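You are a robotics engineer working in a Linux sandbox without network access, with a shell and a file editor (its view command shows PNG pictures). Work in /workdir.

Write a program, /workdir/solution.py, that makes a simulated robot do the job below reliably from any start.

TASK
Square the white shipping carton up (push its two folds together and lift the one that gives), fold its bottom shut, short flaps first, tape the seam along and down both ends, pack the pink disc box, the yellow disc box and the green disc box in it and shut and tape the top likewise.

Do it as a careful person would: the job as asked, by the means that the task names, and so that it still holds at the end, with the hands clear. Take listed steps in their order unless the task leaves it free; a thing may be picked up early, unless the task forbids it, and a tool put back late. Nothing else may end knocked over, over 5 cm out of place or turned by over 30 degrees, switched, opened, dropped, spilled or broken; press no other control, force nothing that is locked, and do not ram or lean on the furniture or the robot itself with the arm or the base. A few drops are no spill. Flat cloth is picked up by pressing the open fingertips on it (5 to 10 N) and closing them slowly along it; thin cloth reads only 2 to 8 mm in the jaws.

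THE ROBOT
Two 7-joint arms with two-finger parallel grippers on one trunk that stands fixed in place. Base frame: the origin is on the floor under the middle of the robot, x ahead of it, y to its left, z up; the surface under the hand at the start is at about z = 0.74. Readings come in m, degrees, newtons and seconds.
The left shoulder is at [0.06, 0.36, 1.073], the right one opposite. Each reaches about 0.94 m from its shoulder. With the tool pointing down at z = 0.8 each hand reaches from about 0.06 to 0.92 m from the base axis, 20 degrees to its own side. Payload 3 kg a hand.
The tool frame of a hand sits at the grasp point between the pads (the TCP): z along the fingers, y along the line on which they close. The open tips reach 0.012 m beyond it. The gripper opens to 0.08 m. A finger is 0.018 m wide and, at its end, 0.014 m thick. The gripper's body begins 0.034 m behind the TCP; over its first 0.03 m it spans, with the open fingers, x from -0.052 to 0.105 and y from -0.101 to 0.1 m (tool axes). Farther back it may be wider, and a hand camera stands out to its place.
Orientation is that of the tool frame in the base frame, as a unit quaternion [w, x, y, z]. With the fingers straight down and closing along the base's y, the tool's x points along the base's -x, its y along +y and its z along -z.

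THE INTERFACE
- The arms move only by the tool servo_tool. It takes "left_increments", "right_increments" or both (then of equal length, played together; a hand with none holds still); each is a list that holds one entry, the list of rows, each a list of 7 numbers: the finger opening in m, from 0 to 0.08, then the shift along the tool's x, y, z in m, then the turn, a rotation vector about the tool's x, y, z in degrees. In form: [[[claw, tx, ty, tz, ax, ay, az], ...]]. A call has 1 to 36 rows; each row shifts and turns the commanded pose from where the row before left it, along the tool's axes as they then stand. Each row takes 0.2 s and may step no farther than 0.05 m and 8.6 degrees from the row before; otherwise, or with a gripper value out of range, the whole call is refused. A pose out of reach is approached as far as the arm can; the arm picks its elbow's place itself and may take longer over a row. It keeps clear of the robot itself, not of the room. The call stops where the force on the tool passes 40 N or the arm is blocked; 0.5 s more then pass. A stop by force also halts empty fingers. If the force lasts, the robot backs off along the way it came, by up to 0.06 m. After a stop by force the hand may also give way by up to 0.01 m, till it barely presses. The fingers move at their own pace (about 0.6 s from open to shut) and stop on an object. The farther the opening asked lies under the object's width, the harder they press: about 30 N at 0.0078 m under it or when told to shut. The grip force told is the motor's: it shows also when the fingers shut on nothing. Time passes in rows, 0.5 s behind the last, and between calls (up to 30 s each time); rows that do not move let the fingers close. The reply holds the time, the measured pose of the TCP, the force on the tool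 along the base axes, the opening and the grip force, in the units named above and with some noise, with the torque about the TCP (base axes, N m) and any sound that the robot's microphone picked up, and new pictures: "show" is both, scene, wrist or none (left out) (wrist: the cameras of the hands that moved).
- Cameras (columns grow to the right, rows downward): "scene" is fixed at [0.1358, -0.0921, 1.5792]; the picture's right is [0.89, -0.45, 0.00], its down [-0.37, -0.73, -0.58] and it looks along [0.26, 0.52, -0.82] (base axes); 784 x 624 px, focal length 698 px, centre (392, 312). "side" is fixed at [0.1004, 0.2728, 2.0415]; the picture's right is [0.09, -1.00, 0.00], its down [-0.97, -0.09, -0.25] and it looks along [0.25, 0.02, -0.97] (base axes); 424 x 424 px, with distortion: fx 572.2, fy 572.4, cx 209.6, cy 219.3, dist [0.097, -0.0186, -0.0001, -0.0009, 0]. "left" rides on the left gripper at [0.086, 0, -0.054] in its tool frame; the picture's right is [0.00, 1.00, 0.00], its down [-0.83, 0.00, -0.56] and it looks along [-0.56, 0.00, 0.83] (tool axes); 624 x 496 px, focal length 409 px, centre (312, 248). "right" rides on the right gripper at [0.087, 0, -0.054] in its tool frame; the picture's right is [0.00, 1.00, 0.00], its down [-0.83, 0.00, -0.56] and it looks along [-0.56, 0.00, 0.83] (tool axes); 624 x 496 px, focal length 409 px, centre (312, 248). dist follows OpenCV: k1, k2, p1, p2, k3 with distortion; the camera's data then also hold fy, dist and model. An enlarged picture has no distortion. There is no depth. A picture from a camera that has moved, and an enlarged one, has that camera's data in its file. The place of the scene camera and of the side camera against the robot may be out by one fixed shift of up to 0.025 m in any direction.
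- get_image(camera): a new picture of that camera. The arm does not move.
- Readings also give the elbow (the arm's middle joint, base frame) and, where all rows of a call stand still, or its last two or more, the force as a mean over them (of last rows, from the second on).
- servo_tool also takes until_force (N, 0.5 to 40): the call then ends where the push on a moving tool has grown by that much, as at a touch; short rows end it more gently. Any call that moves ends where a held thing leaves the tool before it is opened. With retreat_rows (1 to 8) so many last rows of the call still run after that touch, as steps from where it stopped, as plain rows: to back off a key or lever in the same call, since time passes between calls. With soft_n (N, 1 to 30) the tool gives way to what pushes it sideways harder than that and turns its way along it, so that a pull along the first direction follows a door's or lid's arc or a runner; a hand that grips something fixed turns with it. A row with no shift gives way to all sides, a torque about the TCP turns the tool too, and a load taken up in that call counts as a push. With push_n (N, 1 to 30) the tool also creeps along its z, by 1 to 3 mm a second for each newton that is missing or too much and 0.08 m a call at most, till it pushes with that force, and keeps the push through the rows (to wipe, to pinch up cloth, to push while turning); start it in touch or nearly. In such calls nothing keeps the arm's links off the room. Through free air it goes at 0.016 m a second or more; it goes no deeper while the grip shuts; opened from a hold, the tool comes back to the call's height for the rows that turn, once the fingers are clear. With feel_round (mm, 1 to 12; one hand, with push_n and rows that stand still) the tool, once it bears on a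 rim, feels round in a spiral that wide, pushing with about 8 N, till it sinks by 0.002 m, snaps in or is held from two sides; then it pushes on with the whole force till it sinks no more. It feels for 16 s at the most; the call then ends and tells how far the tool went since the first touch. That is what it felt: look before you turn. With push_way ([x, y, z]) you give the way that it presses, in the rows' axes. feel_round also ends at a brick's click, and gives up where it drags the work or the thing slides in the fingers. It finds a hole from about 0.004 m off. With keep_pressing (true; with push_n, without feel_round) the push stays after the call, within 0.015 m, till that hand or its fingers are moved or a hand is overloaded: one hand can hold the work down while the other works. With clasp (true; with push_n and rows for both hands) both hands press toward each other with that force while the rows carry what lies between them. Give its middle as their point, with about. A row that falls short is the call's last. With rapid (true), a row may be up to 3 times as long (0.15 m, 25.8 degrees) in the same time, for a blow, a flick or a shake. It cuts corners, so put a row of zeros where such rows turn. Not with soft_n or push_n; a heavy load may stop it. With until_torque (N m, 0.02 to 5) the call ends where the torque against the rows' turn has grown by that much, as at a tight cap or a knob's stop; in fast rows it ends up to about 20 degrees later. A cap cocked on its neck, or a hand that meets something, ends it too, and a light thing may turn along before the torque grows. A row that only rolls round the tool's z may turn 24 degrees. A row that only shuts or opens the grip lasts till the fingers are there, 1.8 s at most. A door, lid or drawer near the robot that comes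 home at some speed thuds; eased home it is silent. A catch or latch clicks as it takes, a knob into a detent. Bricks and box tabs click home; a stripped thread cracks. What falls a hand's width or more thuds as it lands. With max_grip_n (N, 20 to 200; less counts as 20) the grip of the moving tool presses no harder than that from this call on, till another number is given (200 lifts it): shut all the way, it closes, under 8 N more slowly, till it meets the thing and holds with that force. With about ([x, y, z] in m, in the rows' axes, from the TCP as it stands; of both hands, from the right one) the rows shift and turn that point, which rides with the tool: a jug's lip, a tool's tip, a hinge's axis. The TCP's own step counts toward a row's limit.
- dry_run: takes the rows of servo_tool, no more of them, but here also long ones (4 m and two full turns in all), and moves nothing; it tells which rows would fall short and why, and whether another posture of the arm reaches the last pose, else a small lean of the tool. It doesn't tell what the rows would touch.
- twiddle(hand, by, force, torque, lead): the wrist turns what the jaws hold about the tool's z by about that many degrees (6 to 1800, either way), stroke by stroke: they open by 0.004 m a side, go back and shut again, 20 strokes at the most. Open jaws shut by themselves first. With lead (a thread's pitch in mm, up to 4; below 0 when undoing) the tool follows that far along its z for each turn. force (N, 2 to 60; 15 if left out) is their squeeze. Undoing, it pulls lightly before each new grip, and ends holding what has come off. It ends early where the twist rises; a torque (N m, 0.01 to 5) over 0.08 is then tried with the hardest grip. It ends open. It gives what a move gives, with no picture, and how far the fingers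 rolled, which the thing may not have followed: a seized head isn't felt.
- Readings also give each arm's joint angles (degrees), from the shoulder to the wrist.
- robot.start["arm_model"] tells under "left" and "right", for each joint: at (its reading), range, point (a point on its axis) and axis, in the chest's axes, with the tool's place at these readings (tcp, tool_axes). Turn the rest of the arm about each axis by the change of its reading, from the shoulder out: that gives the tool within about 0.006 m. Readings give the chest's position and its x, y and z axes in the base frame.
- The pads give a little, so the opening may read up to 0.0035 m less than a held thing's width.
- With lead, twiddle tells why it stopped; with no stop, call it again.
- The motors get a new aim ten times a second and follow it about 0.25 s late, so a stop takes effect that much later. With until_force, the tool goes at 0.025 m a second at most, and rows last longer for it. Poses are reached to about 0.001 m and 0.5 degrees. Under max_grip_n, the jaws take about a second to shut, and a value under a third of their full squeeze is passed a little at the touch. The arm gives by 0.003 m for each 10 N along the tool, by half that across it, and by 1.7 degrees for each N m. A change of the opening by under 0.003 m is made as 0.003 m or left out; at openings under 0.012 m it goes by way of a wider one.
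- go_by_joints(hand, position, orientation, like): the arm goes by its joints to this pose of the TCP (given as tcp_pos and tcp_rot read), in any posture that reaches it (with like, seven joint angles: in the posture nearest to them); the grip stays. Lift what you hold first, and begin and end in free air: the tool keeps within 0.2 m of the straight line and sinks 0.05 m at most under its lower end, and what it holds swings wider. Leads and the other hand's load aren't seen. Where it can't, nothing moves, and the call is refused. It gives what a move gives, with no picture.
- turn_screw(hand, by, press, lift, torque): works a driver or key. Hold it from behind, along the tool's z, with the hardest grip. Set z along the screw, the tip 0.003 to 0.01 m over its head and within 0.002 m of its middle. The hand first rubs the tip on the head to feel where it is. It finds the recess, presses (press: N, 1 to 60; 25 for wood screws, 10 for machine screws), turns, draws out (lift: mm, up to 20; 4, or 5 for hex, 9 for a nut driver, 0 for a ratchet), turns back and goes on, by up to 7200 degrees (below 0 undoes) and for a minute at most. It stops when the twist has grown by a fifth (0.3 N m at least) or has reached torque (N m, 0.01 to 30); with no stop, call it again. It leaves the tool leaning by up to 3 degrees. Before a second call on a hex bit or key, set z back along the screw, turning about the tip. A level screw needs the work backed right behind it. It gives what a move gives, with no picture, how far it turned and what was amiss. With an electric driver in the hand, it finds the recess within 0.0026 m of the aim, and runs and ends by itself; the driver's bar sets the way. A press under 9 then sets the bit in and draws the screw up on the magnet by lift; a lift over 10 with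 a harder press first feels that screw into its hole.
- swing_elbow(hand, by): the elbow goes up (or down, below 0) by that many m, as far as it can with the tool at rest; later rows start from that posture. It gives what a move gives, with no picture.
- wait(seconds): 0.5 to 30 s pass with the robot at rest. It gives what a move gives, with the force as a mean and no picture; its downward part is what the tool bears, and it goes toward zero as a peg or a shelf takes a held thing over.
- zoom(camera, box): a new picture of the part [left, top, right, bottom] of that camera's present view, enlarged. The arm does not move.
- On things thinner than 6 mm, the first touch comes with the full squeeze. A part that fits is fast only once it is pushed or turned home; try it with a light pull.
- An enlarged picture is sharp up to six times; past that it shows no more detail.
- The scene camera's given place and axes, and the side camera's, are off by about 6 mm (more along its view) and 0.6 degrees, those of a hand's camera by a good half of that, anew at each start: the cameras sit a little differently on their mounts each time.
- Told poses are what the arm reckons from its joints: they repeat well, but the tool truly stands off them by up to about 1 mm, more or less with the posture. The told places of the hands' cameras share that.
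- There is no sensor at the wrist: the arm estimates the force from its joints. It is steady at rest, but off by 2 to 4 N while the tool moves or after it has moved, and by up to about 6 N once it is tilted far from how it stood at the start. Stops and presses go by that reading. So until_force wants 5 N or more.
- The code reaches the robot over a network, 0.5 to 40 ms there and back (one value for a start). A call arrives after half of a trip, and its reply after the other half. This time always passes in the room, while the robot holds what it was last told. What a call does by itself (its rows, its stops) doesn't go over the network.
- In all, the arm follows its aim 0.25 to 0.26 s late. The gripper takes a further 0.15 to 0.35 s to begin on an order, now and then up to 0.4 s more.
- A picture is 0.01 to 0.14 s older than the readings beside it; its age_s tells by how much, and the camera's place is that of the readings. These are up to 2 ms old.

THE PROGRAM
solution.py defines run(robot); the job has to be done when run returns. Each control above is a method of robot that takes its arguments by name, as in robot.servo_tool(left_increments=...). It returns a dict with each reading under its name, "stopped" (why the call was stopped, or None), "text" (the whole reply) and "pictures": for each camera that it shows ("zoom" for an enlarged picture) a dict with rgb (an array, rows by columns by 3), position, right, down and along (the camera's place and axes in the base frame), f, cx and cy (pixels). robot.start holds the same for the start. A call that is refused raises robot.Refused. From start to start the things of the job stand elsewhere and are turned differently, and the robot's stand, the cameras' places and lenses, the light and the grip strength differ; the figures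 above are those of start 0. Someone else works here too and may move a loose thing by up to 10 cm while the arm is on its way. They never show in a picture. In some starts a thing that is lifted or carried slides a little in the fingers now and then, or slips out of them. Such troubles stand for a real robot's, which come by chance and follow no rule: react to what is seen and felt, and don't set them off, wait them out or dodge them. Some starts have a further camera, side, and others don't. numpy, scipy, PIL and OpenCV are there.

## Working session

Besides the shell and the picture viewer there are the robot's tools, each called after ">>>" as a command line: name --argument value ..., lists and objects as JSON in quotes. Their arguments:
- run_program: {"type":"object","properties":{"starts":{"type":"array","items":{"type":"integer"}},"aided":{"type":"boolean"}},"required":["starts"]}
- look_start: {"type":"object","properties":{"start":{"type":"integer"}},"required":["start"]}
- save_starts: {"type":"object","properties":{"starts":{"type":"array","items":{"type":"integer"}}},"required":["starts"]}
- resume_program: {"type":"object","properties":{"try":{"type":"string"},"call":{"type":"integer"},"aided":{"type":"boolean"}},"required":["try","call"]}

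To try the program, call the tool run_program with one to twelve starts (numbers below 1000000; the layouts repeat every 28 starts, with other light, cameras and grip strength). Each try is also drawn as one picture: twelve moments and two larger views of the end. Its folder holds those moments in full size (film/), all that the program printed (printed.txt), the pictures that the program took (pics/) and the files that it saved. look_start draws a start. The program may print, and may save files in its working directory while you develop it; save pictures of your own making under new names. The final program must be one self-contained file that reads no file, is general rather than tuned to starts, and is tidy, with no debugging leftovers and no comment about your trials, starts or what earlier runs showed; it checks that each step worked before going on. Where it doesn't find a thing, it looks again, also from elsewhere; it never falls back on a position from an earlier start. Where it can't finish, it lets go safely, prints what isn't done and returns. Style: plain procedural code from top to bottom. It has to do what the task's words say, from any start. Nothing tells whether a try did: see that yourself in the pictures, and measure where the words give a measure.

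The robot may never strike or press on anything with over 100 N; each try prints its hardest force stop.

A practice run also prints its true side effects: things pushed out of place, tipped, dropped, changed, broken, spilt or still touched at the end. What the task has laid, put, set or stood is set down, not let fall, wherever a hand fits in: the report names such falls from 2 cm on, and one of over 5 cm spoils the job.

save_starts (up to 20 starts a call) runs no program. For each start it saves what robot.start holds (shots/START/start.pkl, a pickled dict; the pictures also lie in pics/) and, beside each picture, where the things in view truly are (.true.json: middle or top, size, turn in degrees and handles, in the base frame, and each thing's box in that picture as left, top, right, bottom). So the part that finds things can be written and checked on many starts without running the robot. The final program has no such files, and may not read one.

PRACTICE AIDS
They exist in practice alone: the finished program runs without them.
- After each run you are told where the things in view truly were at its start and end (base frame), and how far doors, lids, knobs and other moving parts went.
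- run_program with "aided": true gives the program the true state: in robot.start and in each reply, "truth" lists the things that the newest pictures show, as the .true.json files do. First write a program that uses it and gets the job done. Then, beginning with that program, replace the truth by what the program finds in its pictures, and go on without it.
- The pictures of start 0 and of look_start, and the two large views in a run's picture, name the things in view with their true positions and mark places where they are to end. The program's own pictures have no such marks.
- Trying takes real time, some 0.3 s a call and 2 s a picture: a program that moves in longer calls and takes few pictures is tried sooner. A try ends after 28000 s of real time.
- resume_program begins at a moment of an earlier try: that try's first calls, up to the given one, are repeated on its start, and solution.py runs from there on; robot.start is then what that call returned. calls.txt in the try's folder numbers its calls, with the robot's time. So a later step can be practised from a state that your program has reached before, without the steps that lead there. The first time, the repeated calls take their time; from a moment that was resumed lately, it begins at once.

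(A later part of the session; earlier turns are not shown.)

```bash
cd /workdir; cat src/paths.py src/room.py
```

```text
# ---------------------------------------------------------------- the hands' paths, for a carton that lies or stands at a pose

def smooth(keys, steps):
    """The rows of keys, with so many put between them that no column changes by more than its step."""
    keys, rows = np.array(keys, float), []
    for a, b in zip(keys, keys[1:]):
        count = max(1, int(np.ceil((np.abs(b - a) / steps).max())))
        rows += [a + (b - a) * (i + 1) / count for i in range(count)]
    return [keys[0]] + rows


def site(pose, height=0.0):
    """The point so high over a pose, and the ways ahead and to the left there."""
    return placed(height * Z, pose), heading(pose[2]), heading(pose[2] + 90)


def rim_height(packed):
    return DEPTH + (0.001 if packed else FLAP)


def fold_poses(flat, opened, lean, squeeze, shift):
    """Both hands on the folds, the sleeve opened and its lower long wall leaning by so many degrees on the edge that stays down."""
    middle, _, left = site(flat)
    apex = middle + (shift - 0.03) * left
    first = apex + (0.2 * cos(lean) - squeeze / 2) * left + (0.2 * sin(lean) + 0.0047) * Z
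    second = apex - (0.14 * cos(opened - lean) - squeeze / 2) * left + (0.14 * sin(opened - lean) + 0.003) * Z
    return (tip_at(first, frame(leaning(-left, max(0, opened - lean - 22)), -left), 0.04, (0.009, 0, 0.0085)),
            tip_at(second, frame(leaning(left, max(0, lean - 48)), -left), 0.04, (-0.009, 0, 0.005)))


def fold_paths(flat, keys, steps=(4, 3, 0.0033, 0.01)):
    return [list(path) for path in zip(*(fold_poses(flat, *key) for key in smooth(keys, steps)))]


OPENING = [(2, 0, -0.02, 0), (2, 0, 0.02, 0), (6, 0, 0.026, 0), (12, 0, 0.022, 0), (20, 0, 0.016, 0), (45, 25, 0.01, 0),
           (90, 53, 0.004, 0.02), (128, 68, 0.003, 0.04)]
EASING = [OPENING[-1], (105, 72, 0.002, 0.1), (85, 72, 0, 0.12), (75, 70, -0.004, 0.12)]


def standing_path(lying, place, shut):
    """The right hand pinches a long flap of the lying carton, and turns it up about its middle on the way to its place."""
    middle, ahead, left = site(lying, LENGTH * cos(lying[3]))
    up = rot(ahead, -lying[3]) @ Z
    pinch = middle - WIDTH * left + 0.062 * up - (DEPTH / 2 + FLAP - 0.018) * ahead
    grip = frame(ahead * cos(25) - up * sin(25), up)

    def carried(share, height):
        turn = rot(Z, wrap(place[2] - lying[2]) * share) @ rot(left, 90 * share) @ rot(ahead, lying[3] * share)
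        centre = middle + (site(place)[0] - middle) * share
        return np.array([*centre[:2], TABLE + height]) + turn @ (pinch - middle), turn @ grip, 0.0

    def lowest(share):
        return LENGTH * cos(90 * share) + (rim_height(shut) - DEPTH / 2) * sin(90 * share)

    swing = [carried(0, lowest(0) + 0.025)] + [carried(s, lowest(s) + 0.025) for s in np.linspace(0.1, 1, 10)]
    return [(pinch - 0.05 * ahead, grip, 0.06), (pinch, grip, 0.06)] + swing + [carried(1, lowest(1))]


def short_flap_path(pose, packed, end, deepest):
    """Shut fingers behind the short flap at an end. The hand is turned so that its camera misses the long flap."""
    rim, ahead, _ = site(pose, rim_height(packed) - 0.0035)
    inward, path = -end * ahead, []
    aside = np.cross(inward, Z)
    for angle in range(-20, deepest + 1, 5):
        axes = rot(aside, 15 + 15 * np.clip(angle / 90, 0, 1)) @ frame(-Z, aside * cos(24) - inward * sin(24))
        flap, behind = sin(angle) * inward + cos(angle) * Z, sin(angle) * Z - cos(angle) * inward
        path.append(tip_at(rim - LENGTH * inward + 0.05 * flap + 0.016 * behind + 0.01 * aside, axes, 0.0, (0, 0, 0.003)))
    return path


LONG_FLAP_WAY = [(0, 0.0695), (0.0176, 0.0657), (0.0338, 0.0585), (0.0467, 0.0467), (0.051, 0.032), (0.05, 0.018), (0.048, 0.0085)]
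SPREAD_FLAP_WAY = [(-0.09, 0.032), (-0.055, 0.032), (-0.035, 0.048), (-0.016, 0.062)]
SPREADING_WAY = [(0.017, 0.052), (0, 0.051), (-0.02, 0.045), (-0.035, 0.031), (-0.045, 0.01), (-0.045, -0.014)]


def long_flap_paths(pose, packed, spread):
    """The left hand's pose on the short flaps with its way from there, and each hand's way over its long flap."""
    rim, _, left = site(pose, rim_height(packed))
    way = (SPREAD_FLAP_WAY if spread else [(-0.03, 0.069)]) + LONG_FLAP_WAY
    lefts, rights = ([tip_at(rim + (WIDTH - inward) * out + height * Z, frame(leaning(-out, 45), out), 0.08)
                      for inward, height in way] for out in (left, -left))
    keeping = tip_at(rim + 0.038 * left - 0.006 * Z, frame(-Z, left), 0.08)
    return [keeping, raised(keeping, 0.1), raised(lefts[0], 0.11 - way[0][1])], lefts, rights


def spreading_paths(pose):
    rim, _, left = site(pose, rim_height(True))
    return [[tip_at(rim + (WIDTH - inward) * out + height * Z, frame(leaning(-out, 15), out), 0.0)
             for inward, height in SPREADING_WAY] for out in (left, -left)]


ROLLER = np.array([0.141, -0.0505, 0.029])
GRIP = np.array([-0.035, -0.0185, 0.031]), frame(leaning(X, 12), -X)
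DOWN = -0.048


def gun_grasp(gun, opening):
    return placed(GRIP[0], gun), rot(Z, gun[2]) @ GRIP[1], opening


def rolling(top, ahead, way, height, lean):
    """The hand pose that puts the roller's axle so far toward the seam's near end and so high over it, the gun leaning that way."""
    right = np.cross(ahead, Z)
    axes = rot(right, lean) @ np.column_stack([-Z, ahead, right])
    return top - way * ahead + height * Z + axes @ (GRIP[0] - ROLLER), axes @ GRIP[1], 0.0


def taping_path(pose, packed):
    """The right hand's way in outline, in step with holding_path."""
    top, ahead, _ = site(pose, rim_height(packed) + 0.0015)
    keys = [(-0.13, DOWN, -8), (-0.1, 0.01, -8)] + [(0, 0.01, -18)] * 6
    return [rolling(top, ahead, *key) for key in keys + [(0.1, 0.01, 36), (0.12, -0.01, 56), (0.115, DOWN, 56), (0.115, DOWN, 30)]]


def holding_path(pose, packed):
    """The left hand presses astride the seam at its near end, and later, out of the gun's way, beside the tape."""
    top, ahead, left = site(pose, rim_height(packed) - 0.0025)
    near = tip_at(top - 0.075 * ahead, frame(-Z, -ahead), 0.045)
    side = tip_at(top + 0.03 * ahead + 0.052 * left, frame(leaning(-left, 40), left), 0.05, (0.009, 0, 0.012))
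    return [near, raised(near, 0.06), (near[0] + 0.08 * Z + 0.17 * left + 0.02 * ahead, near[1], 0.05),
            (side[0] + 0.08 * Z + 0.08 * left,) + side[1:], raised(side, 0.02), side]


def clasp_poses(pose, place, tilt, lift, press):
    """Both hands with the edge of a pad on a long wall, as only the pads grip card; their other fingers are over the shut end.
    The carton is tilted toward its far end by so many degrees, and as far on its way to the place."""
    at = np.array(pose[:3]) + np.r_[np.subtract(place[:2], pose[:2]), wrap(place[2] - pose[2])] * tilt / 90
    middle, ahead, left = site(at, (DEPTH / 2 + FLAP) * cos(tilt) + (LENGTH + 0.0015) * sin(tilt) + lift)
    point, wrist = (rot(left, tilt) @ v for v in (0.022 * Z - 0.015 * ahead, sin(50) * Z - cos(50) * ahead))
    poses = []
    for inward in (-left, left):
        R = frame(inward * cos(33) - wrist * sin(33), np.cross(wrist, left))
        poses.append(tip_at(middle + point + (press - WIDTH - 0.0015) * inward, R, 0.08, (0, -0.04 * np.sign(R[:, 1] @ wrist), 0.012)))
    return poses


def tipping_paths(pose, place, press):
    keys = [(tilt, 0.006) for tilt in range(0, 91, 10)] + [(90, -0.001)]
    return [list(path) for path in zip(*(clasp_poses(pose, place, *key, press) for key in keys))]


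SLOTS = {'pink': (0.036, 0.027), 'yellow': (0.036, -0.027), 'green': (-0.036, 0)}
BOX_GRIP = 2 * BOX[2] - 0.005


def slot_pose(pose, slot):
    """The left hand holds a box, a little off its middle, on the carton's floor, with its camera inside the flaps."""
    return placed(np.array([*slot, 0.0062 + BOX_GRIP]), pose), frame(-Z, -np.sign(slot[0]) * heading(pose[2])), 0.0


# ---------------------------------------------------------------- room on the table

def lattice(*ranges):
    return np.stack(np.meshgrid(*ranges, indexing='ij'), -1).reshape(-1, len(ranges))


def outline(half_x, half_y, *heights):
    points = lattice(*(np.linspace(-half, half, 2 + int(half / 0.008)) for half in (half_x, half_y)), heights)
    return points[(np.abs(points[:, 0]) == half_x) | (np.abs(points[:, 1]) == half_y)]


def slab(half_x, half_y, height):
    return lattice(*(np.linspace(-half, half, 2 + int(half / 0.012)) for half in (half_x, half_y)), [height])


HAND_BODY = np.vstack([outline(0.021, 0.102, -0.034, -0.09), lattice([-0.052], [-0.022, 0.022], [-0.045, -0.08]),
                       lattice([0.075, 0.111], [-0.019, 0.019], [-0.05, -0.085]),
                       [0.055 * heading(a) - back * Z for a in range(0, 360, 45) for back in (0.15, 0.22, 0.29)]])
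GUN_BODY = (np.array([HUB[:2] + 0.0545 * heading(a)[:2] for a in range(0, 360, 20)] + [(0.153, -0.05), (0.14, -0.063), (-0.153, -0.018)]))
GUN_BODY = (np.array([(x, y, z) for x, y in GUN_BODY for z in (0, 0.058)]) - GRIP[0]) @ GRIP[1]
# Blocks that hold each thing: middle and half sizes in its own axes, and how far it leans back.
BULK = {colour: [(BOX[2] * Z, BOX, 0)] for colour in COLOURS}
BULK['tape gun'] = [((0.0375, 0.0095, 0), (0.051, 0.051, 0.058), 0), ((-0.087, -0.018, 0), (0.067, 0.012, 0.046), 0),
                    ((0.115, -0.035, 0), (0.04, 0.028, 0.058), 0)]
BULK['leaflet'] = [((0.0445, 0, -0.0227), (0.05, 0.21, 0.297), 27)]
BULK['wall'] = [((0, 1.012, 0), (2, 1, 2), 0)]
BULK['flat carton'] = [((0, 0, 0), (0.12, 0.17, 0.012), 0)]
BULK['standing carton'] = [((0, 0, 0), (LENGTH, WIDTH, 0.17), 0), ((0, 0, 0.125), (LENGTH, WIDTH + 0.062, 0.018), 0)]


def hand_points(*poses, holding=np.zeros((0, 3))):
    points = []
    for place, axes, opening in poses:
        fingers = [(x, y * (opening / 2 + thick), z) for x in (-0.009, 0.009) for y in (-1, 1)
                   for thick, z in ((0, 0.012), (0.014, 0.012), (0.02, -0.012), (0.025, -0.034))]
        points.append(place + np.vstack([fingers, HAND_BODY, holding]) @ axes.T)
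    return np.vstack(points)


def room(points, names):
    """How near the points (the last axis but one) come to these things; below 0 if they reach into one."""
    least = np.full(points.shape[:-2], 1.0)
    for name in names:
        pose = S['at'][name]
        for middle, half, lean in BULK[name]:
            beyond = np.abs((points - placed(np.array(middle), pose)) @ (rot(Z, pose[2]) @ rot(Y, lean))) - half
            least = np.minimum(least, (np.linalg.norm(np.maximum(beyond, 0), axis=-1) + np.minimum(beyond.max(-1), 0)).min(-1))
    return least


def spread_over(points, poses):
    """Points that belong to the pose (0, 0, 0), at each of these poses."""
    turns = Rotation.from_rotvec(poses[:, 2:3] * Z, degrees=True).as_matrix()
    return points @ turns.transpose(0, 2, 1) + (poses * (1, 1, 0))[:, None]


def room_at(points, poses, names):
    return np.concatenate([room(spread_over(points, poses[k:k + 100]), names) for k in range(0, len(poses), 100)])


def crowding(points, poses, moving=np.inf):
    """Grows where the points, put at the poses, come near the things on the table. A box costs no more than moving it."""
    points = points[np.unique(np.round(points / 0.008), axis=0, return_index=True)[1]]
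    cost, S['gaps'] = 0, []
    for name, height in [(colour, 0.11) for colour in COLOURS] + [('tape gun', 0.11), ('leaflet', 0.3)]:
        gap = room_at(points[points[:, 2] < TABLE + height], poses, [name])
        S['gaps'].append(gap)
        cost = cost + np.minimum(5 * shortfall(gap, 0.025) + 0.5 * shortfall(gap, 0.06), moving if name in COLOURS else np.inf)
    return cost


def overhang(points, poses):
    return 8 * shortfall(((spread_over(points, poses) - S['corner']) @ S['inward']).min(1), 0.025)


def strain(hand, path):
    """The least that a path asks of an arm, if the other arm is out of the way."""
    Q = postures(hand, path[0])
    return follow(hand, Q, path, other_shoulder(hand))[0].min() if len(Q) else np.inf


def cheapest(poses, costs, paths):
    """The pose at which its cost and the strain of the paths there, (hand, path) each, add up to the least.
    A pose that strains the arms tells against those near it."""
    feared, totals = np.zeros(len(poses)), {}
    for _ in range(50):
        k = np.argmin(costs + feared)
        if k in totals:
            break
        load = sum(min(strain(hand, path), 20) for hand, path in paths(poses[k]))
        totals[k] = costs[k] + load
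        feared = np.maximum(feared, min(load, 20) * (1 - np.linalg.norm((poses - poses[k]) / (0.07, 0.07, 30), axis=1)))
        feared[k] = load
    best = min(totals, key=totals.get)
    S['dbg'] = '%.1f+%.1f n=%d gaps %s' % (costs[best], totals[best] - costs[best], len(totals), I([g[best] * 1e3 for g in S['gaps']]))
    S['dbg'] += ' ' + ','.join('%.1f' % strain(*p) for p in paths(poses[best]))
    if totals[best] > 40:
        raise Snag('there is no place on the table where the hands can do this')
    return poses[best]


def table_poses(step, turns):
    ahead, left, turn = lattice(np.arange(0.06, 0.36, step), np.arange(-0.6, -0.28, step), turns).T
    places = S['corner'] + np.outer(ahead, S['inward']) + np.outer(left, np.cross(Z, S['inward']))
    return np.column_stack([places[:, :2], turn + azimuth(S['inward'])])


def work_sweep(pose):
    """Points of all that comes near the table while the carton that stands at a pose is worked on."""
    points = [hand_points(*taping_path(pose, packed), holding=GUN_BODY) for packed in (False, True)]
    return np.vstack(points + [hand_points(*sum(tipping_paths(pose, pose, -0.025), [])), hand_points(*short_flap_path(pose, True, 1, 100)[::4]),
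                               hand_points(*sum(long_flap_paths(pose, True, True), [])), placed(slab(0.15, WIDTH + 0.01, 0.04), pose)])


def flat_sweep(flat):
    return np.vstack([hand_points(*sum(fold_paths(flat, OPENING + EASING, (12, 9, 0.02, 0.03)), [])), placed(slab(0.12, 0.17, 0.01), flat)])


def choose_work_place():
    """Where the carton is to stand: on the table, with room for the hands and the gun, and within easy reach."""
    poses = table_poses(0.018, np.arange(-30, 31, 6))
    reach = np.hypot(*(poses[:, :2] - 0.52 * heading(13)[:2]).T)
    costs = crowding(work_sweep(np.zeros(3)), poses, 3) + overhang(outline(LENGTH, WIDTH, 0), poses) + 40 * reach ** 2

    def paths(pose):
        keeping, lefts, _ = long_flap_paths(pose, True, True)
        tipping, folding = tipping_paths(pose, pose, 0), short_flap_path(pose, False, 1, 105)
        return [('right', taping_path(pose + off, True)) for off in ((0.004, 0, 5), (-0.012, 0, -2))] + [
            ('left', keeping + lefts[::9]), ('right', standing_path(opened(pose + (0.008, 0, 4)), pose, True)[::3]),
            ('left', tipping[0][::3]), ('right', tipping[1][::3]), ('left', holding_path(pose, True)),
            ('left', [above(folding[0])] + folding[::12])]
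    return cheapest(poses, costs, paths)


def opened(pose, skew=0, short=0, long=0):
    return np.r_[pose[:3], skew, short, short, long, long]


def lying_pose(flat):
    """Where the carton that is squared up from this flat pose comes to lie."""
    return opened(np.r_[placed(0.048 * Y, flat)[:2], flat[2]], 16)


def choose_flat_place(flat, work):
    """Where the flat carton is to lie, so that the hands get at its folds and can take it on to the work place."""
    poses = np.vstack([flat, table_poses(0.015, np.arange(-35, 26, 5))])
    costs = crowding(flat_sweep(np.zeros(3)), poses, 2) + overhang(outline(0.05, 0.15, 0), poses)
    costs += 40 * ((poses[:, :2] - work[:2]) ** 2).sum(1) + (wrap(poses[:, 2] - work[2]) / 40) ** 2 + (wrap(poses[:, 2] - flat[2]) / 90) ** 2
    costs[0] -= 1

    def paths(pose):
        folding = fold_paths(pose, OPENING + EASING, (30, 30, 1, 1))
        return [('right', standing_path(lying_pose(pose + (0.008, 0, 4)), work, False)[::3]), ('left', folding[0]), ('right', folding[1])]
    return cheapest(poses, costs, paths)


def drag_route(start, goal):
    """The flat carton's poses on its way, by the place where it has the most room to turn."""
    turn, vias = wrap(goal[2] - start[2]), (start[:2] + goal[:2]) / 2 + lattice(*[np.arange(-0.15, 0.16, 0.025)] * 2)
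    routes = np.array([[start, (*via, start[2] + first * turn), (*via, start[2] + second * turn), (*goal[:2], start[2] + turn)]
                       for via in vias for first, second in ((0.5, 0.5), (0, 0.5), (0.5, 1), (0, 1))])
    poses = np.concatenate([routes[:, :-1] + share * np.diff(routes, axis=1) for share in (0.25, 0.5, 0.75, 1)], 1)
    costs = crowding(placed(outline(0.12, 0.17, 0.01), np.zeros(3)), poses.reshape(-1, 3)) + overhang(outline(0.04, 0.04, 0), poses.reshape(-1, 3))
    costs = costs.reshape(len(routes), -1)
    lengths = np.linalg.norm(np.diff(routes[..., :2], axis=1), axis=2).sum(1)
    return list(routes[np.argmin(costs.max(1) + costs.mean(1) + 8 * lengths)])


def other_things(colour):
    return [name for name in S['at'] if name in BULK and name != colour]


def box_grasp(box, askew=0, off=0.012, lean=0):
    way = heading(box[2] + askew)
    return placed(np.array([off, 0, BOX_GRIP]), box), frame(leaning(way, lean), way), 0.08 if askew else 0.056


def box_grasps(colour):
    """The grasps of a box that the hand has room for, the squarest first, each with the box's pose as the hand faces it."""
    found = []
    for way, askew, off, lean in lattice((0, 180), (0, -15, 15, -30, 30, -42, 42, -52, 52), (-0.012, 0, 0.012), (0, -15, 15)):
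        box = S['at'][colour] + (0, 0, way)
        grasp = box_grasp(box, askew, off, lean)
        gap = room(hand_points(grasp, raised(grasp, 0.025), raised(grasp, 0.05)), other_things(colour))
        found += [(abs(askew) / 15 + abs(lean) / 15 + (off != 0.012) / 2 + 3 * shortfall(gap, 0.02), box, grasp)] * int(gap > 0.008)
    return [entry[1:] for entry in sorted(found, key=lambda entry: entry[0])]


def free_places(colour, box, grasp, kept_clear):
    """Where a box that is held by this grasp can be slid to: out of the way of the points, and with room for a square grasp."""
    here, others = np.zeros(3), other_things(colour)
    poses = box + lattice(*[np.arange(-0.16, 0.17, 0.02)] * 2, np.arange(-75, 76, 15))
    body = placed(outline(BOX[0], BOX[1] + 0.005, 0.01, 2 * BOX[2]), here)
    hand = (hand_points(grasp) - placed(0 * Z, box)) @ rot(Z, box[2]) + TABLE * Z
    askew = wrap(azimuth(grasp[1][:, 0]) - box[2])
    costs = 6 * np.linalg.norm(poses[:, :2] - box[:2], axis=1) + np.abs(poses[:, 2] - box[2]) / 90 + overhang(body, poses)
    costs += 4 * shortfall(cKDTree(kept_clear).query(spread_over(body, poses))[0].min(1), 0.04)
    costs += 2 * shortfall(room_at(body, poses, others), 0.035)
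    for turn in (0, askew):
        costs += 2 * shortfall(np.max([room_at(hand_points(box_grasp(here + (0, 0, turn + way))), poses, others)
                                       for way in (0, 180)], 0), 0.03)
    for k in np.argsort(costs)[:300]:
        way = box + np.linspace(0, 1, 8)[:, None] * (poses[k] - box)
        gaps = room_at(np.vstack([body, hand]), way, others)
        if gaps.min() > min(gaps[0], 0.008) - 0.003:
            yield poses[k]
```

```bash
cd /workdir; cat src/find.py src/dev.py src/x1.py src/x2.py rep.sh
```

```text
# ---------------------------------------------------------------- finding things

CLEAR = 0.42


def look(*hands):
    return [prepare(hand, S['robot'].get_image(camera=hand)['pictures'][hand]) for hand in hands or HANDS]


def look_at(target, way, slope=62, distance=0.42):
    """The views of a target, about along a way, from the hand on its side: none if that hand cannot get there."""
    hand = HANDS[int((target - placed(0 * Z, S['work'])) @ heading(S['work'][2] + 90) < -0.05)]
    try:
        make_way(hand)
        reach(hand, *([looking(target, rot(Z, turn) @ way, slope, distance)] for turn in (0, -25, 25, -50, 50)))
    except Snag:
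        return []
    return look(hand)


def lookouts(guess, close=False):
    """Views from where the hands are, then from over the place where a thing should be, and from over each part of the table."""
    if not close:
        yield look()
    targets = [placed(np.array([0.25, -aside, 0]), S['at']['wall']) for aside in (0.45, 0.15, 0.75)]
    for target in targets if guess is None else [placed(0.05 * Z, guess)] + targets:
        views = look_at(target, S['inward'])
        if views:
            yield views


def find(*guesses, sights=None):
    """Each guess is a name and a pose or None. Notes the pose of the one that is seen best, and gives its name and the views."""
    for views in sights or lookouts(guesses[0][1]):
        name, pose, _, share = max(((name,) + spot(name, guess, views) for name, guess in guesses), key=lambda fit: fit[2])
        judge(name, pose, share)
        if share > CLEAR:
            S['at'][name] = pose
            return name, views
    raise Snag('the %s is not found' % guesses[0][0])


def find_again(name, close=False):
    find((name, S['at'][name]), sights=lookouts(S['at'][name], close))
    return S['at'][name]


def note_table(pose):
    S['at']['wall'] = pose
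    S.update(inward=heading(pose[2]), corner=placed(0 * Z, pose))
    S['wall'] = heading(pose[2] + 90), S['corner'] @ heading(pose[2] + 90) + 0.012


def survey():
    """Finds the table and all that stands on it, and how the hands' cameras sit on their mounts."""
    first = [prepare(camera, S['robot'].start['pictures'][camera]) for camera in HANDS + ('scene',)]
    yaw, near, left = find_table(first)
    note_table(np.r_[(near * heading(yaw) + left * heading(yaw + 90))[:2], yaw])
    S['work'] = np.r_[placed(np.array([0.2, -0.43, 0]), S['at']['wall'])[:2], yaw]
    park(*HANDS)
    views = look()
    seen = [(table_shape, refine(views + first[:2], table_shape, S['at']['wall'], (22, 14, 9, 6)))]
    seen += [(SHAPES[name], pose) for name in THINGS for pose, _, share in [spot(name, None, views)] if share > 0.3]
    note_table(calibrate(views + first[:2], seen)[0])
    print('   table', I(S['at']['wall'] * (1e3, 1e3, 1)))
    for name in THINGS:
        find((name, None), sights=itertools.chain([[mounted(view, S['mounts']) for view in views]], lookouts(None, True)))
    S['form'] = 'flat carton'


def carton():
    return S['at'][S['form']]


def see_carton(form, guess, *flaps):
    """Parks the hands, and tells whether the carton has taken this form, near the guess. Notes it, and the angles of these flaps."""
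    park(*HANDS)
    before, (S['form'], views) = S['form'], find((form, guess), (S['form'], carton()))
    if S['form'] != before:
        del S['at'][before]
    if flaps:
        S['at'][S['form']] = fit_flaps(views, SHAPES[S['form']], carton(), flaps)
        print('     flaps', I(carton()[3:]))
    print('     truth', brief(S['T']))
    S['views'] = views
    return S['form'] == form


def same_place(pose, other, shift=0.008, turn=4):
    return np.linalg.norm(pose[:2] - other[:2]) < shift and abs(wrap(pose[2] - other[2], 180)) < turn


def seen_again(name, *hands):
    """A thing's pose as these hands see it now, if it is near where it was."""
    shape, views = SHAPES[name], look(*hands)
    tries = [refine(views, shape, S['at'][name], (first, 14, 9, 6, 4, 3)) for first in (14, 30)]
    pose = max(tries, key=lambda at: agreement(views, shape, at, 3))
    share = agreement(views, shape, pose, 3)[1]
    judge(name, pose, share, 'again')
    return pose if share > 0.4 and same_place(pose, S['at'][name], 0.012, 12) else None


def approach(name, go, *hands):
    """go(pose) takes the hands over a thing. It is called anew if the thing has been moved meanwhile. Gives what go gives."""
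    for _ in range(4):
        planned = S['at'][name]
        outcome, pose = go(planned), seen_again(name, *hands)
        if pose is not None and same_place(pose, planned):
            return outcome
        park(*hands)
        if same_place(find_again(name, name in COLOURS), planned):
            return go(S['at'][name])
    raise Snag('the %s does not stay in its place' % name)


import pickle, time, builtins
_LOG = open('log.txt', 'w')
def print(*a):
    _LOG.write(' '.join(str(x) for x in a) + '\n'); _LOG.flush()
def I(v): return ','.join('%d' % round(x) for x in v)
KNOWN = ('time_s', 'left_', 'right_', 'chest', 'left joints allow', 'right joints allow', 'stops so far', 'hardest press', 'force stops')
def trace(hands):
    r = S['reply']; S['calls'] = S.get('calls', 0) + 1
    for l in r['text'].split('\n'):
        if l and not l.startswith(KNOWN) and not (l.startswith('heard') and 'rip' in l) and 'as much as was asked' not in l: print('     !! t=%.1f' % r['time_s'], l[:130])
def trace_plan(hand, rank, byj, track):
    off = np.abs(track[0] - joints(hand)).max()
    if S.get('plans', 1) and (rank > 1.5 or off > 10 or S.get('plans') == 2 and rank > 0.6): print('   reach', hand, 'rank %.1f' % rank, 'J' if byj else 's', I(track[0]), '->', I(track[-1]), '| now ' + I(joints(hand)) if off > 10 else '')
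def note(tag, *hands, q=False):
    r = S['reply']; s = '[%s] t=%.1f' % (tag, r['time_s'])
    for h in hands:
        s += ' | %s p=%s e=%s F=%s' % (h[0].upper(), I(measured(h)[0] * 1000), I((measured(h)[0] - S[h][0]) * 1000), I(force(h)))
        if S[h][2] < 0.005: s += ' g=%.1f' % (jaws(h) * 1000)
        if q: s += ' q=%s' % I(joints(h))
    print(s)
def save(name, pic):
    cv2.imwrite(name + '.png', pic['rgb'][:, :, ::-1]); pickle.dump(pic, open(name + '.pkl', 'wb'))
def truth(r):
    T = {}
    for t in r.get('truth') or []:
        n = t['name'].replace('white shipping carton', 'C').strip()
        if n == 'disc box': T.setdefault('boxes', []).append(t)
        else: T[n] = t
    return T
def brief(T):
    s = ''
    for k, t in T.items():
        if k != 'boxes' and 'now' in t and abs(t['now']) > 1.5 and k not in ('C back wall',) and not (k == 'C left wall' and 'C right wall' in T): s += ' %s=%.0f' % (''.join(w[0] for w in k.split()[1:]), t['now'])
    for k in S.get('watch', ('C',)):
        for t in (T.get(k, []) if k == 'boxes' else [T[k]] if k in T else []):
            s += ' | %s %s yaw %d tilt %s' % (k[:3], I(np.array(t.get('centre', t.get('top'))) * 1000), t.get('yaw'), t.get('tilt'))
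    return s
def snap(tag='', cam='side', keep=True):
    r = S['robot'].get_image(camera=cam); T = truth(r); S['n'] = S.get('n', 0) + 1
    if keep: save('s%02d_%s' % (S['n'], tag), r['pictures'][cam])
    print('   <%s>' % tag + brief(T))
    return T
def zoomP(cam, P, half, tag):
    c = S.setdefault('cams', {}).get(cam) or S['robot'].get_image(camera=cam)['pictures'][cam]; S['cams'][cam] = c
    d = np.array(P) - c['position']; u = c['cx'] + c['f'] * (d @ c['right']) / (d @ c['along']); v = c['cy'] + c['f'] * (d @ c['down']) / (d @ c['along'])
    r = S['robot'].zoom(camera=cam, box=[max(0, int(u - half)), max(0, int(v - half)), int(u + half), int(v + half)]); S['n'] = S.get('n', 0) + 1
    save('s%02d_%s' % (S['n'], tag), r['pictures']['zoom'])
def resume(robot, start=22):
    s0 = pickle.load(open('/workdir/shots/%d/start.pkl' % start, 'rb'))
    for k in ('arm_model', 'chest position'): robot.start.setdefault(k, s0[k])
    begin(robot)
    for h in HANDS:
        if robot.start[h + '_finger_force'] > 10: S[h] = S[h][:2] + (0.0,)
def true_pose(name, T, guess):
    if name in COLOURS and T.get('boxes'):
        b = min(T['boxes'], key=lambda b: np.linalg.norm(np.array(b['centre'][:2]) - guess[:2])); return np.r_[b['centre'][:2], b['yaw']]
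    if name == 'tape gun' and 'red tape gun' in T: return np.r_[T['red tape gun']['centre'][:2], T['red tape gun']['yaw']]
    if name == 'flat carton' and 'C' in T: c = T['C']; return np.r_[(np.array(c['centre']) + 0.07 * heading(c['yaw']))[:2], c['yaw'] + 90]
    if name.split()[-1] in ('carton', 'sleeve') and 'C' in T and 'C back wall' in T:
        a, b = np.array(T['C']['centre']), np.array(T['C back wall']['centre']); return np.r_[(a + b)[:2] / 2, T['C']['yaw'] if abs(a[2] - b[2]) < .01 and T['C'].get('tilt', 0) % 180 < 45 or 1 else 0]
def judge(name, pose, share, tag='see'):
    T = S.get('T', {}); t = true_pose(name, T, pose); K = np.r_[1e3, 1e3, np.ones(len(pose) - 2)]
    if not S.get('mute'): print('  %s %s %s q%.2f' % (tag, ''.join(w[:4] for w in name.split()), I(pose * K), share), '' if t is None else 'err ' + I(np.r_[(pose[:2] - t[:2]) * 1e3, wrap(pose[2] - t[2], 90)]))
class Spy:
    """keeps the truth and pictures of the newest looks"""
    def __init__(s, robot): s.r = robot; s.last = None
    def __getattr__(s, k):
        f = getattr(s.r, k)
        if k in ('start', 'Refused'): return f
        def g(**a):
            r = f(**a); S['ncalls'] = S.get('ncalls', 0) + 1
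            if k == 'get_image':
                if s.last != k: S['T'] = {}; S['g'] = S.get('g', 0) + 1; S['pics'] = {}
                t = truth(r); t['boxes'] = S['T'].get('boxes', []) + t.get('boxes', []); S['T'].update(t); S['pics'].update(r['pictures'])
                if not S.get('offline'): pickle.dump((S['pics'], S['T'], {k: S.get(k) for k in KEEP}), open('g%02d.pkl' % S['g'], 'wb'))
            s.last = k
            return r
        return g
KEEP = ('at', 'mounts', 'casts', 'inward', 'corner', 'wall', 'work', 'form', 'held')
def mark(k, words):
    print('== %d %s t=%.0f call=%d g=%d cpu=%.0f' % (k, words, S['reply']['time_s'], S.get('ncalls', 0), S.get('g', 0), time.process_time()))
    if not S.get('offline'): pickle.dump({n: v for n, v in S.items() if n not in ('robot', 'reply', 'pics', 'gaps', 'cams', 'views')}, open('state%02d.pkl' % k, 'wb'))
def trouble():
    if 'log' in S: print(S.pop('log'))
    snap('snag', 'scene'); note('snag', 'left', 'right', q=True)


def run(robot):
    first = 0
    if RESUME:
        folder, first = RESUME
        S.update(pickle.load(open('/workdir/runs/%s/state%02d.pkl' % (folder, first), 'rb'))); S['robot'] = Spy(robot); take_reply(robot.start)
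    else: begin(Spy(robot))
    for k, step in enumerate(STEPS):
        if k < first: continue
        if k > LAST: return
        mark(k, step[0])
        if not carry_out(*step):
            print('FAILED', step[0]); return
    park(*HANDS); print('DONE t=%.0f' % S['reply']['time_s'])
def restore(robot, folder, k):
    S.update(pickle.load(open('/workdir/runs/%s/state%02d.pkl' % (folder, k), 'rb'))); S['robot'] = Spy(robot); take_reply(robot.start)
    for h in HANDS: S[h] = measured(h) + (0.0 if robot.start[h + '_finger_force'] > 10 else round(min(jaws(h), 0.08), 3),)
def run(robot):
    restore(robot,'060_start6',2)
    note('at','left','right',q=True)
    o=fold_paths(carton(),OPENING)
    print(I(o[0][0][0]*1e3),I(o[1][0][0]*1e3))
    for h in (0.009,0.006,0.004,0.003,0.002,0.001,0):
        st=servo(raised(o[0][0],h),raised(o[1][0],h),step=0.002,hold=2); note('h%.0f'%(h*1e3),'left','right',q=True)
        if st: break
    zoomP('scene',o[0][0][0],80,'L'); snap('all','scene')
#!/bin/bash
# rep.sh [run number]: the troubles in each try of the newest (or that) run
N=${1:-$(ls runs | tail -1 | cut -c1-3)}
for d in $(ls -dv runs/${N}_*); do echo "## $d: $(grep -E '^(DONE|FAILED)' $d/log.txt) $(grep '^==' $d/log.txt | tail -1 | cut -d' ' -f2) $(grep -E '^   (work|flat) ' $d/log.txt | awk '{printf "%s %s %s ", $1,$2,$3}')"; grep -E "SNAG|!!|shift|snag\]" $d/log.txt | grep -v "heard: snap" | sed -e 's/Trouble while trying to //; s/(the readings are from after the stop)//; s/the force on the tool passed its limit at//; s/out of reach, approached as far as the arm can//; s/; the command.*//' | awk '!s[$0]++' | cut -c1-${2:-190} | head -${3:-6}; done; date
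```

```bash
cd /workdir; cat src/see.py
```

```text
# ---------------------------------------------------------------- pictures

WOOD = np.array([0.14, 0.23])
# Each paint: the middle of its log(red / green) and log(green / blue), and how far they stray.
PAINTS = {'wood': (0.14, 0.23, 0.06, 0.09), 'white': (-0.01, -0.02, 0.07, 0.08), 'pink': (0.27, 0.01, 0.09, 0.09),
          'yellow': (0.11, 0.5, 0.08, 0.12), 'green': (-0.26, 0.2, 0.11, 0.08), 'orange': (0.38, 0.64, 0.13, 0.22),
          'red': (0.85, 0.05, 0.35, 0.16)}


def prepare(camera, picture):
    """A view: the camera's data, and the picture as two hues and a lightness.
    A camera's colour cast is the one under which its first picture shows the most white together with the most wood."""
    logs = np.log(cv2.GaussianBlur(picture['rgb'].astype(np.float32), (0, 0), 0.7) + 8)
    tone = np.dstack([logs[..., 0] - logs[..., 1], logs[..., 1] - logs[..., 2], logs.mean(2) - np.percentile(logs.mean(2), 70)])
    if camera not in S['casts']:
        hues, bins = tone[tone[..., 2] > -0.4][:, :2], np.linspace(-0.255, 0.255, 52)
        white, wood = (cv2.GaussianBlur(np.histogram2d(*(hues - paint).T, bins)[0], (0, 0), 2) for paint in (0, WOOD))
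        S['casts'][camera] = np.array(np.unravel_index((wood * np.sqrt(white)).argmax(), wood.shape)) * 0.01 - 0.25
    tone[..., :2] -= S['casts'][camera]
    if camera in HANDS:
        tone[378:] = np.nan
    told = np.array(picture['position']), np.column_stack([picture[k] for k in ('right', 'down', 'along')])
    return mounted(dict(camera=camera, told=told, f=picture['f'], centre=np.array([picture['cx'], picture['cy']]) - 0.5,
                        tone=tone), S['mounts'])


def mounted(view, mounts):
    """The view as it truly stands, given how far each hand's camera is shifted and turned on its mount."""
    mount = mounts[HANDS.index(view['camera'])] if view['camera'] in HANDS else np.zeros(6)
    origin, axes = view['told']
    return dict(view, origin=origin + axes @ mount[:3], axes=axes @ Rotation.from_rotvec(mount[3:], degrees=True).as_matrix())


def project(view, points):
    seen = (points - view['origin']) @ view['axes']
    return view['centre'] + view['f'] * seen[..., :2] / np.maximum(seen[..., 2:], 1e-3)


def lookup(image, pixels):
    """The image's values at the pixels, nan outside it."""
    flat = pixels.reshape(-1, 2).astype(np.float32)
    padded = np.pad(flat, ((0, -len(flat) % 1024), (0, 0))).reshape(-1, 1024, 2)
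    values = cv2.remap(image, padded, None, cv2.INTER_LINEAR, borderValue=(np.nan,) * 3)
    return values.reshape(padded.size // 2, -1)[:len(flat)].reshape(pixels.shape[:-1] + image.shape[2:])


def likeness(tone, paint):
    a, b, da, db = PAINTS[paint]
    return 1 / (1 + (((tone[..., 0] - a) / da) ** 2 + ((tone[..., 1] - b) / db) ** 2) ** 2)


def find_table(views):
    """The table's direction, its near edge and its edge along the wall, from where its wood shows."""
    x, y = np.meshgrid(np.arange(0.1, 1.15, 0.005), np.arange(-0.8, 0.8, 0.005), indexing='ij')
    cells = np.dstack([x, y, np.full_like(x, TABLE)])
    tones = [lookup(view['tone'], project(view, cells)) for view in views]
    wood = np.any([(likeness(tone, 'wood') > 0.4) & (tone[..., 2] > -0.8) for tone in tones], 0)
    cells = cells[cv2.morphologyEx(np.uint8(wood), cv2.MORPH_OPEN, np.ones((9, 9))) > 0]
    if len(cells) < 2000:
        raise Snag('the table is not seen')
    found = []
    for yaw in np.arange(-60, 60.1, 0.5):
        ahead, left = cells @ heading(yaw), cells @ heading(yaw + 90)
        near, far_left = np.percentile(ahead, 0.3), np.percentile(left, 99.7)
        found.append((np.exp((near - ahead) / 0.03).sum() + np.exp((left - far_left) / 0.03).sum(), yaw, near, far_left))
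    return max(found)[1:]


# ---------------------------------------------------------------- shapes: painted flat faces, in a thing's own axes

LENGTH, WIDTH, DEPTH, FLAP = 0.1015, 0.0715, 0.1, 0.07
BOX = np.array([0.038, 0.016, 0.038])
HUB = np.array([0.0375, 0.0095, 0.0525])
COLOURS = ('pink', 'yellow', 'green')


def panel(paint, middle, a, b):
    return paint, middle + np.array([a + b, b - a, -a - b, a - b])


def block(paint, middle, half):
    x, y, z = np.diag(half)
    return [panel(paint, middle + c, a, b) for c, a, b in ((z, x, y), (x, y, z), (-x, y, z), (y, x, z), (-y, x, z))]


def disc(paint, middle, radius):
    return paint, middle + radius * np.array([heading(a) for a in range(0, 360, 20)])


def box_shape(colour):
    return lambda: block(colour, BOX[2] * Z, BOX)


def gun_shape():
    """The handle, the tape roll and its hub. The gun's x points from the handle to the roller."""
    return block('red', np.array([-0.087, -0.018, 0.0285]), (0.065, 0.0095, 0.016)) + [
        disc('orange', HUB, 0.0545), disc('red', HUB + 0.001 * Z, 0.037)]


def leaflet_shape():
    up = 0.1485 * (cos(63) * X + sin(63) * Z)
    return [panel('white', up, up, 0.21 * Y)]


def table_shape():
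    """The table's top, from its near corner at the wall."""
    return [panel('wood', np.array([0.75, -0.75, 0]), 0.75 * X, 0.75 * Y)]


def flat_shape():
    """The flat carton's upper layer: the short wall on the left, the long one on the right, and their flaps."""
    return [panel('white', np.array([x, y, z]), deep * X, (half - 0.003 * (x != 0)) * Y)
            for y, z, half in ((0.1003, 0.0086, 0.07), (-0.07, 0.0115, 0.1003))
            for x, deep in ((-0.085, 0.035), (0, 0.05), (0.085, 0.035))]


def carton_shape(lying, shut):
    """The opened carton, standing or lying with its mouth toward -x, its other end shut or not.
    Its pose goes on with its skew and with how far the mouth's flaps are folded in: the short ones, then the long ones."""
    def shape(skew, *angles):
        if lying:
            mouth, long, wide = -X, rot(X, -skew) @ Z, Y
            rim = LENGTH * long[2] * Z + DEPTH / 2 * mouth
        else:
            mouth, long, wide = Z, X, heading(90 - skew)
            rim = (DEPTH + (0.001 if shut else FLAP)) * Z
        faces = [panel('white', rim - DEPTH * mouth, LENGTH * long, WIDTH * wide)] * shut
        walls = [(k * LENGTH * long, WIDTH * wide, 0.0035) for k in (1, -1)] + [(k * WIDTH * wide, LENGTH * long, 0) for k in (1, -1)]
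        for (out, side, drop), angle in zip(walls, angles):
            inward, narrow = -unit(out - unit(side) * (out @ unit(side))), side - 0.0042 * unit(side)
            flap = FLAP / 2 * (cos(angle) * mouth + sin(angle) * inward)
            faces += [panel('white', rim + out - (DEPTH + drop) / 2 * mouth, (DEPTH - drop) / 2 * mouth, side),
                      panel('white', rim + out - drop * mouth + flap, flap, narrow)]
            faces += [panel('white', rim + out - (DEPTH + FLAP / 2) * mouth, FLAP / 2 * mouth, narrow)] * (not shut)
        return faces
    return shape


def placed(points, pose):
    """Points of a thing in the base frame; its pose is x, y and its turn."""
    return points @ rot(Z, pose[2]).T + (pose[0], pose[1], TABLE)


def faces_at(shape, pose):
    return [(paint, placed(corners, pose)) for paint, corners in shape(*pose[3:])]


def hidden(view, points, faces):
    rays, covered = points - view['origin'], np.zeros(len(points), bool)
    for _, corners in faces:
        sides = np.roll(corners, -1, 0) - corners
        normal = np.cross(sides[0], sides[1])
        share = (corners[0] - view['origin']) @ normal / (rays @ normal + 1e-15)
        inward = np.cross(normal, sides)
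        covered |= (share < 0.999) & ((view['origin'] + share[:, None] * rays) @ inward.T > (corners * inward).sum(1)).all(1)
    return covered


# ---------------------------------------------------------------- fitting shapes to views

def edge_marks(faces):
    """Marks along all edges: the two corners that each lies between, how far along, and its face."""
    marks, first = [], 0
    for k, (_, corners) in enumerate(faces):
        for i, side in enumerate(np.roll(corners, -1, 0) - corners):
            count = int(np.ceil(np.linalg.norm(side) / 0.009))
            marks += [(first + i, first + (i + 1) % len(corners), (j + 0.5) / count, k) for j in range(count)]
        first += len(corners)
    return [np.array(column) for column in zip(*marks)]


def mark_points(faces, marks):
    corners = np.vstack([corners for _, corners in faces])
    sides = corners[marks[1]] - corners[marks[0]]
    return corners[marks[0]] + marks[2][:, None] * sides, sides


def match_edges(view, faces, marks, reach):
    """For the marks in view: their numbers, their outward normals, the best edge within so many pixels, and how clear it is."""
    points, sides = mark_points(faces, marks)
    inner = np.array([corners.mean(0) for _, corners in faces])[marks[3]] - points
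    inner = points + 0.003 * inner / np.linalg.norm(inner, axis=1, keepdims=True)
    pixels = project(view, points)
    tangents = project(view, points + 0.01 * sides) - pixels
    tangents /= np.linalg.norm(tangents, axis=1, keepdims=True) + 1e-9
    normals = tangents[:, ::-1] * (1, -1)
    normals *= np.where(((pixels - project(view, inner)) * normals).sum(1, keepdims=True) < 0, -1, 1)
    steps = np.arange(-reach - 4, reach + 3)
    lines = pixels[:, None] + steps[:, None] * normals[:, None]
    tone = np.mean([lookup(view['tone'], lines + k * tangents[:, None]) for k in (-1.5, 0, 1.5)], 0)
    seen = np.flatnonzero(~np.isnan(tone).any((1, 2)) & ~hidden(view, inner, faces))
    tone = tone[seen]
    slope = np.linalg.norm((tone[:, 4:] - tone[:, 2:-2]) * (1.3, 1.3, 1), axis=2)
    before, here, after = slope[:, :-2], slope[:, 1:-1], slope[:, 2:]
    paints = np.array([paint for paint, _ in faces])[marks[3][seen]]
    painted = np.zeros(here.shape)
    for paint in set(paints):
        painted[paints == paint] = likeness(tone[paints == paint, 1:2 * reach + 2], paint)
    clear = here ** 2 / (here ** 2 + 0.08 ** 2) * (0.2 + 0.8 * painted) * (here >= before) * (here >= after)
    best = (np.arange(len(seen)), (clear * np.exp(-(steps[4:-2] / (reach + 1)) ** 2)).argmax(1))
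    shift = best[1] - reach + np.clip((after - before)[best] / (2 * (2 * here - before - after)[best] + 1e-6), -0.5, 0.5)
    return seen, normals[seen], pixels[seen] + shift[:, None] * normals[seen], clear[best]


def agreement(views, shape, pose, reach=2):
    """A score for how well the shape's edges in view lie on edges, and the share of them that do."""
    faces = faces_at(shape, pose)
    clear = np.concatenate([match_edges(view, faces, edge_marks(faces), reach)[3] for view in views])
    return (clear - 0.35).sum(), clear.sum() / max(len(clear), 30)


def pull_onto_edges(state, spread, prior, sights, reaches):
    """Changes the state till shapes' edges lie on those in the views. sights(state) lists views, each with a shape's faces.
    The state is taken to be within the spread of the prior, or of where it stands if there is none."""
    marks = [edge_marks(faces) for _, faces in sights(state)]
    for reach in reaches:
        matches = [match_edges(view, faces, mark, reach) for (view, faces), mark in zip(sights(state), marks)]
        weights = np.concatenate([match[3] for match in matches]) / 8

        def misses(at):
            return np.concatenate([((project(view, mark_points(faces, mark)[0][seen]) - pixels) * normals).sum(1)
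                                   for (view, faces), mark, (seen, normals, pixels, _) in zip(sights(at), marks, matches)])

        miss, change = misses(state), np.zeros(len(state))
        J = np.column_stack([(misses(state + step / 50) - miss) * 50 for step in np.diag(spread)])
        for width in (reach, reach * 0.7, reach * 0.5, reach * 0.4):
            weighted = J.T * weights / (1 + ((miss + J @ change) / width) ** 2) ** 2
            change = -np.linalg.solve(weighted @ J + np.eye(len(state)), weighted @ miss + np.nan_to_num((state - prior) / spread))
        state = state + change * spread
    return state


def refine(views, shape, pose, reaches=(14, 9, 6, 4, 3)):
    spread = np.array([0.02, 0.02, 10, 2, 4, 4, 4, 4][:len(pose)])
    return pull_onto_edges(np.array(pose, float), spread, np.r_[[np.nan] * 3, pose[3:]],
                           lambda at: [(view, faces) for faces in [faces_at(shape, at)] for view in views], reaches)


def calibrate(views, things):
    """Finds the mounts of the hands' cameras under which all views agree on the things, each a shape and its pose."""
    def sights(state):
        shapes = [faces_at(shape, pose) for (shape, _), pose in zip(things, state[12:].reshape(-1, 3))]
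        return [(view, faces) for view in [mounted(view, state[:12].reshape(2, 6)) for view in views] for faces in shapes]

    state = np.concatenate([*S['mounts'], *(pose for _, pose in things)])
    spread = np.array(([0.002] * 3 + [0.22] * 3) * 2 + [0.02, 0.02, 10] * len(things))
    state = pull_onto_edges(state, spread, np.r_[np.zeros(12), state[12:] * np.nan], sights, (10, 8, 6, 4, 3, 3))
    S['mounts'] = state[:12].reshape(2, 6)
    return state[12:].reshape(-1, 3)


def spots_on(faces):
    return [(paint, corners.mean(0) + share * (corner - corners.mean(0)))
            for paint, corners in faces for corner in corners[::len(corners) // 4] for share in (0.45, 0.85)]


def search(views, spots, places, turns, count=5):
    """The places and turns, well apart, at which a thing's spots (paint, point) show their paints best."""
    scores = np.zeros((len(turns), len(places)))
    for view, paint in [(view, paint) for view in views for paint in {paint for paint, _ in spots}]:
        shows = cv2.GaussianBlur(likeness(view['tone'], paint) * (view['tone'][..., 2] > -1.5), (0, 0), 1.5) - 0.3
        points = np.array([point for name, point in spots if name == paint])
        for k, turn in enumerate(turns):
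            scores[k] += np.nansum(lookup(shows, project(view, places[:, None] + points @ rot(Z, turn).T)), 1)
    poses = []
    for _ in range(count):
        k, i = np.unravel_index(scores.argmax(), scores.shape)
        poses.append([*places[i, :2], turns[k]])
        scores[np.ix_(np.abs(wrap(turns - turns[k])) < 25, np.linalg.norm(places - places[i], axis=1) < 0.035)] = -np.inf
    return poses


def best_fit(views, shape, poses):
    """The best of the poses once refined, after nudges that get it off any wrong edges."""
    def best(tries):
        return max((refine(views, shape, at) for at in tries), key=lambda at: agreement(views, shape, at))

    pose = best(poses)
    nudges = [np.r_[0.014 * heading(pose[2] + a)[:2], 0] for a in (0, 90, 180, 270)] + [(0, 0, a) for a in (-9, 0, 9)]
    return best([np.r_[pose[:3] + nudge, pose[3:]] for nudge in nudges])


def fit_flaps(views, shape, pose, flaps):
    """Tries each of these flaps at all its angles."""
    for k in flaps:
        tries = [np.r_[pose[:k], angle, pose[k + 1:]] for angle in np.r_[pose[k], -80:91:6]]
        pose = max(tries, key=lambda at: agreement(views, shape, at, 3)[0] - 3 * (at[k] != pose[k]))
    return refine(views, shape, pose, (6, 4, 3))


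def table_places(step, near=0.0, far=0.62):
    a, b = np.meshgrid(np.arange(near, far, step), np.arange(0, 1.0, step))
    return S['corner'] + a.reshape(-1, 1) * S['inward'] - b.reshape(-1, 1) * np.cross(Z, S['inward'])


def wood_at(xs, ys):
    return [('wood', np.array([x, y, 0])) for x in xs for y in ys]


SHAPES = {colour: box_shape(colour) for colour in COLOURS}
SHAPES.update({'tape gun': gun_shape, 'leaflet': leaflet_shape, 'flat carton': flat_shape,
               'lying sleeve': carton_shape(True, False), 'standing sleeve': carton_shape(False, False),
               'lying carton': carton_shape(True, True), 'standing carton': carton_shape(False, True)})
THINGS = COLOURS + ('tape gun', 'leaflet', 'flat carton')
SPOTS = {colour: spots_on(box_shape(colour)()) for colour in COLOURS}
SPOTS['leaflet'] = [('white', np.array([z / 2, y, z])) for z in (0.015, 0.06) for y in np.linspace(-0.19, 0.19, 7)] \
    + wood_at([-0.02], np.linspace(-0.2, 0.2, 7)) + wood_at([0.01], [-0.235, 0.235])
SPOTS['flat carton'] = spots_on(flat_shape()) + 2 * wood_at([-0.14, 0.14], [-0.15, -0.05, 0.05, 0.15]) \
    + 2 * wood_at([-0.1, 0, 0.1], [-0.19, 0.19])
SPOTS['tape gun'] = spots_on(gun_shape()[::6]) + [('orange', HUB + 0.046 * heading(a)) for a in range(0, 360, 45)]


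def spot(name, guess, views):
    """The pose at which the views show a thing best, its score and the share of its edges that they show there.
    The opened carton, being as white as the leaflet, is only looked for near the guess."""
    shape, places, turns = SHAPES[name], table_places(0.013), np.arange(0, 180 if name in COLOURS else 360, 10)
    if name == 'leaflet':
        places, turns = table_places(0.013, 0.3, 0.65), azimuth(S['inward']) + np.arange(-30, 31, 5)
    if name in THINGS:
        poses = search(views, SPOTS[name], places, turns, 6)
    else:
        places = places[(np.linalg.norm(places[:, :2] - guess[:2], axis=1) < 0.14) & (room(places[:, None], ['leaflet']) > 0.07)]
        poses = search(views, spots_on(shape(*guess[3:])), places, guess[2] + np.arange(-40, 41, 10), 6)
        poses = [np.r_[pose, guess[3:]] for pose in poses]
    pose = best_fit(views, shape, poses + [guess] * (guess is not None))
    return (pose,) + agreement(views, shape, pose)
```

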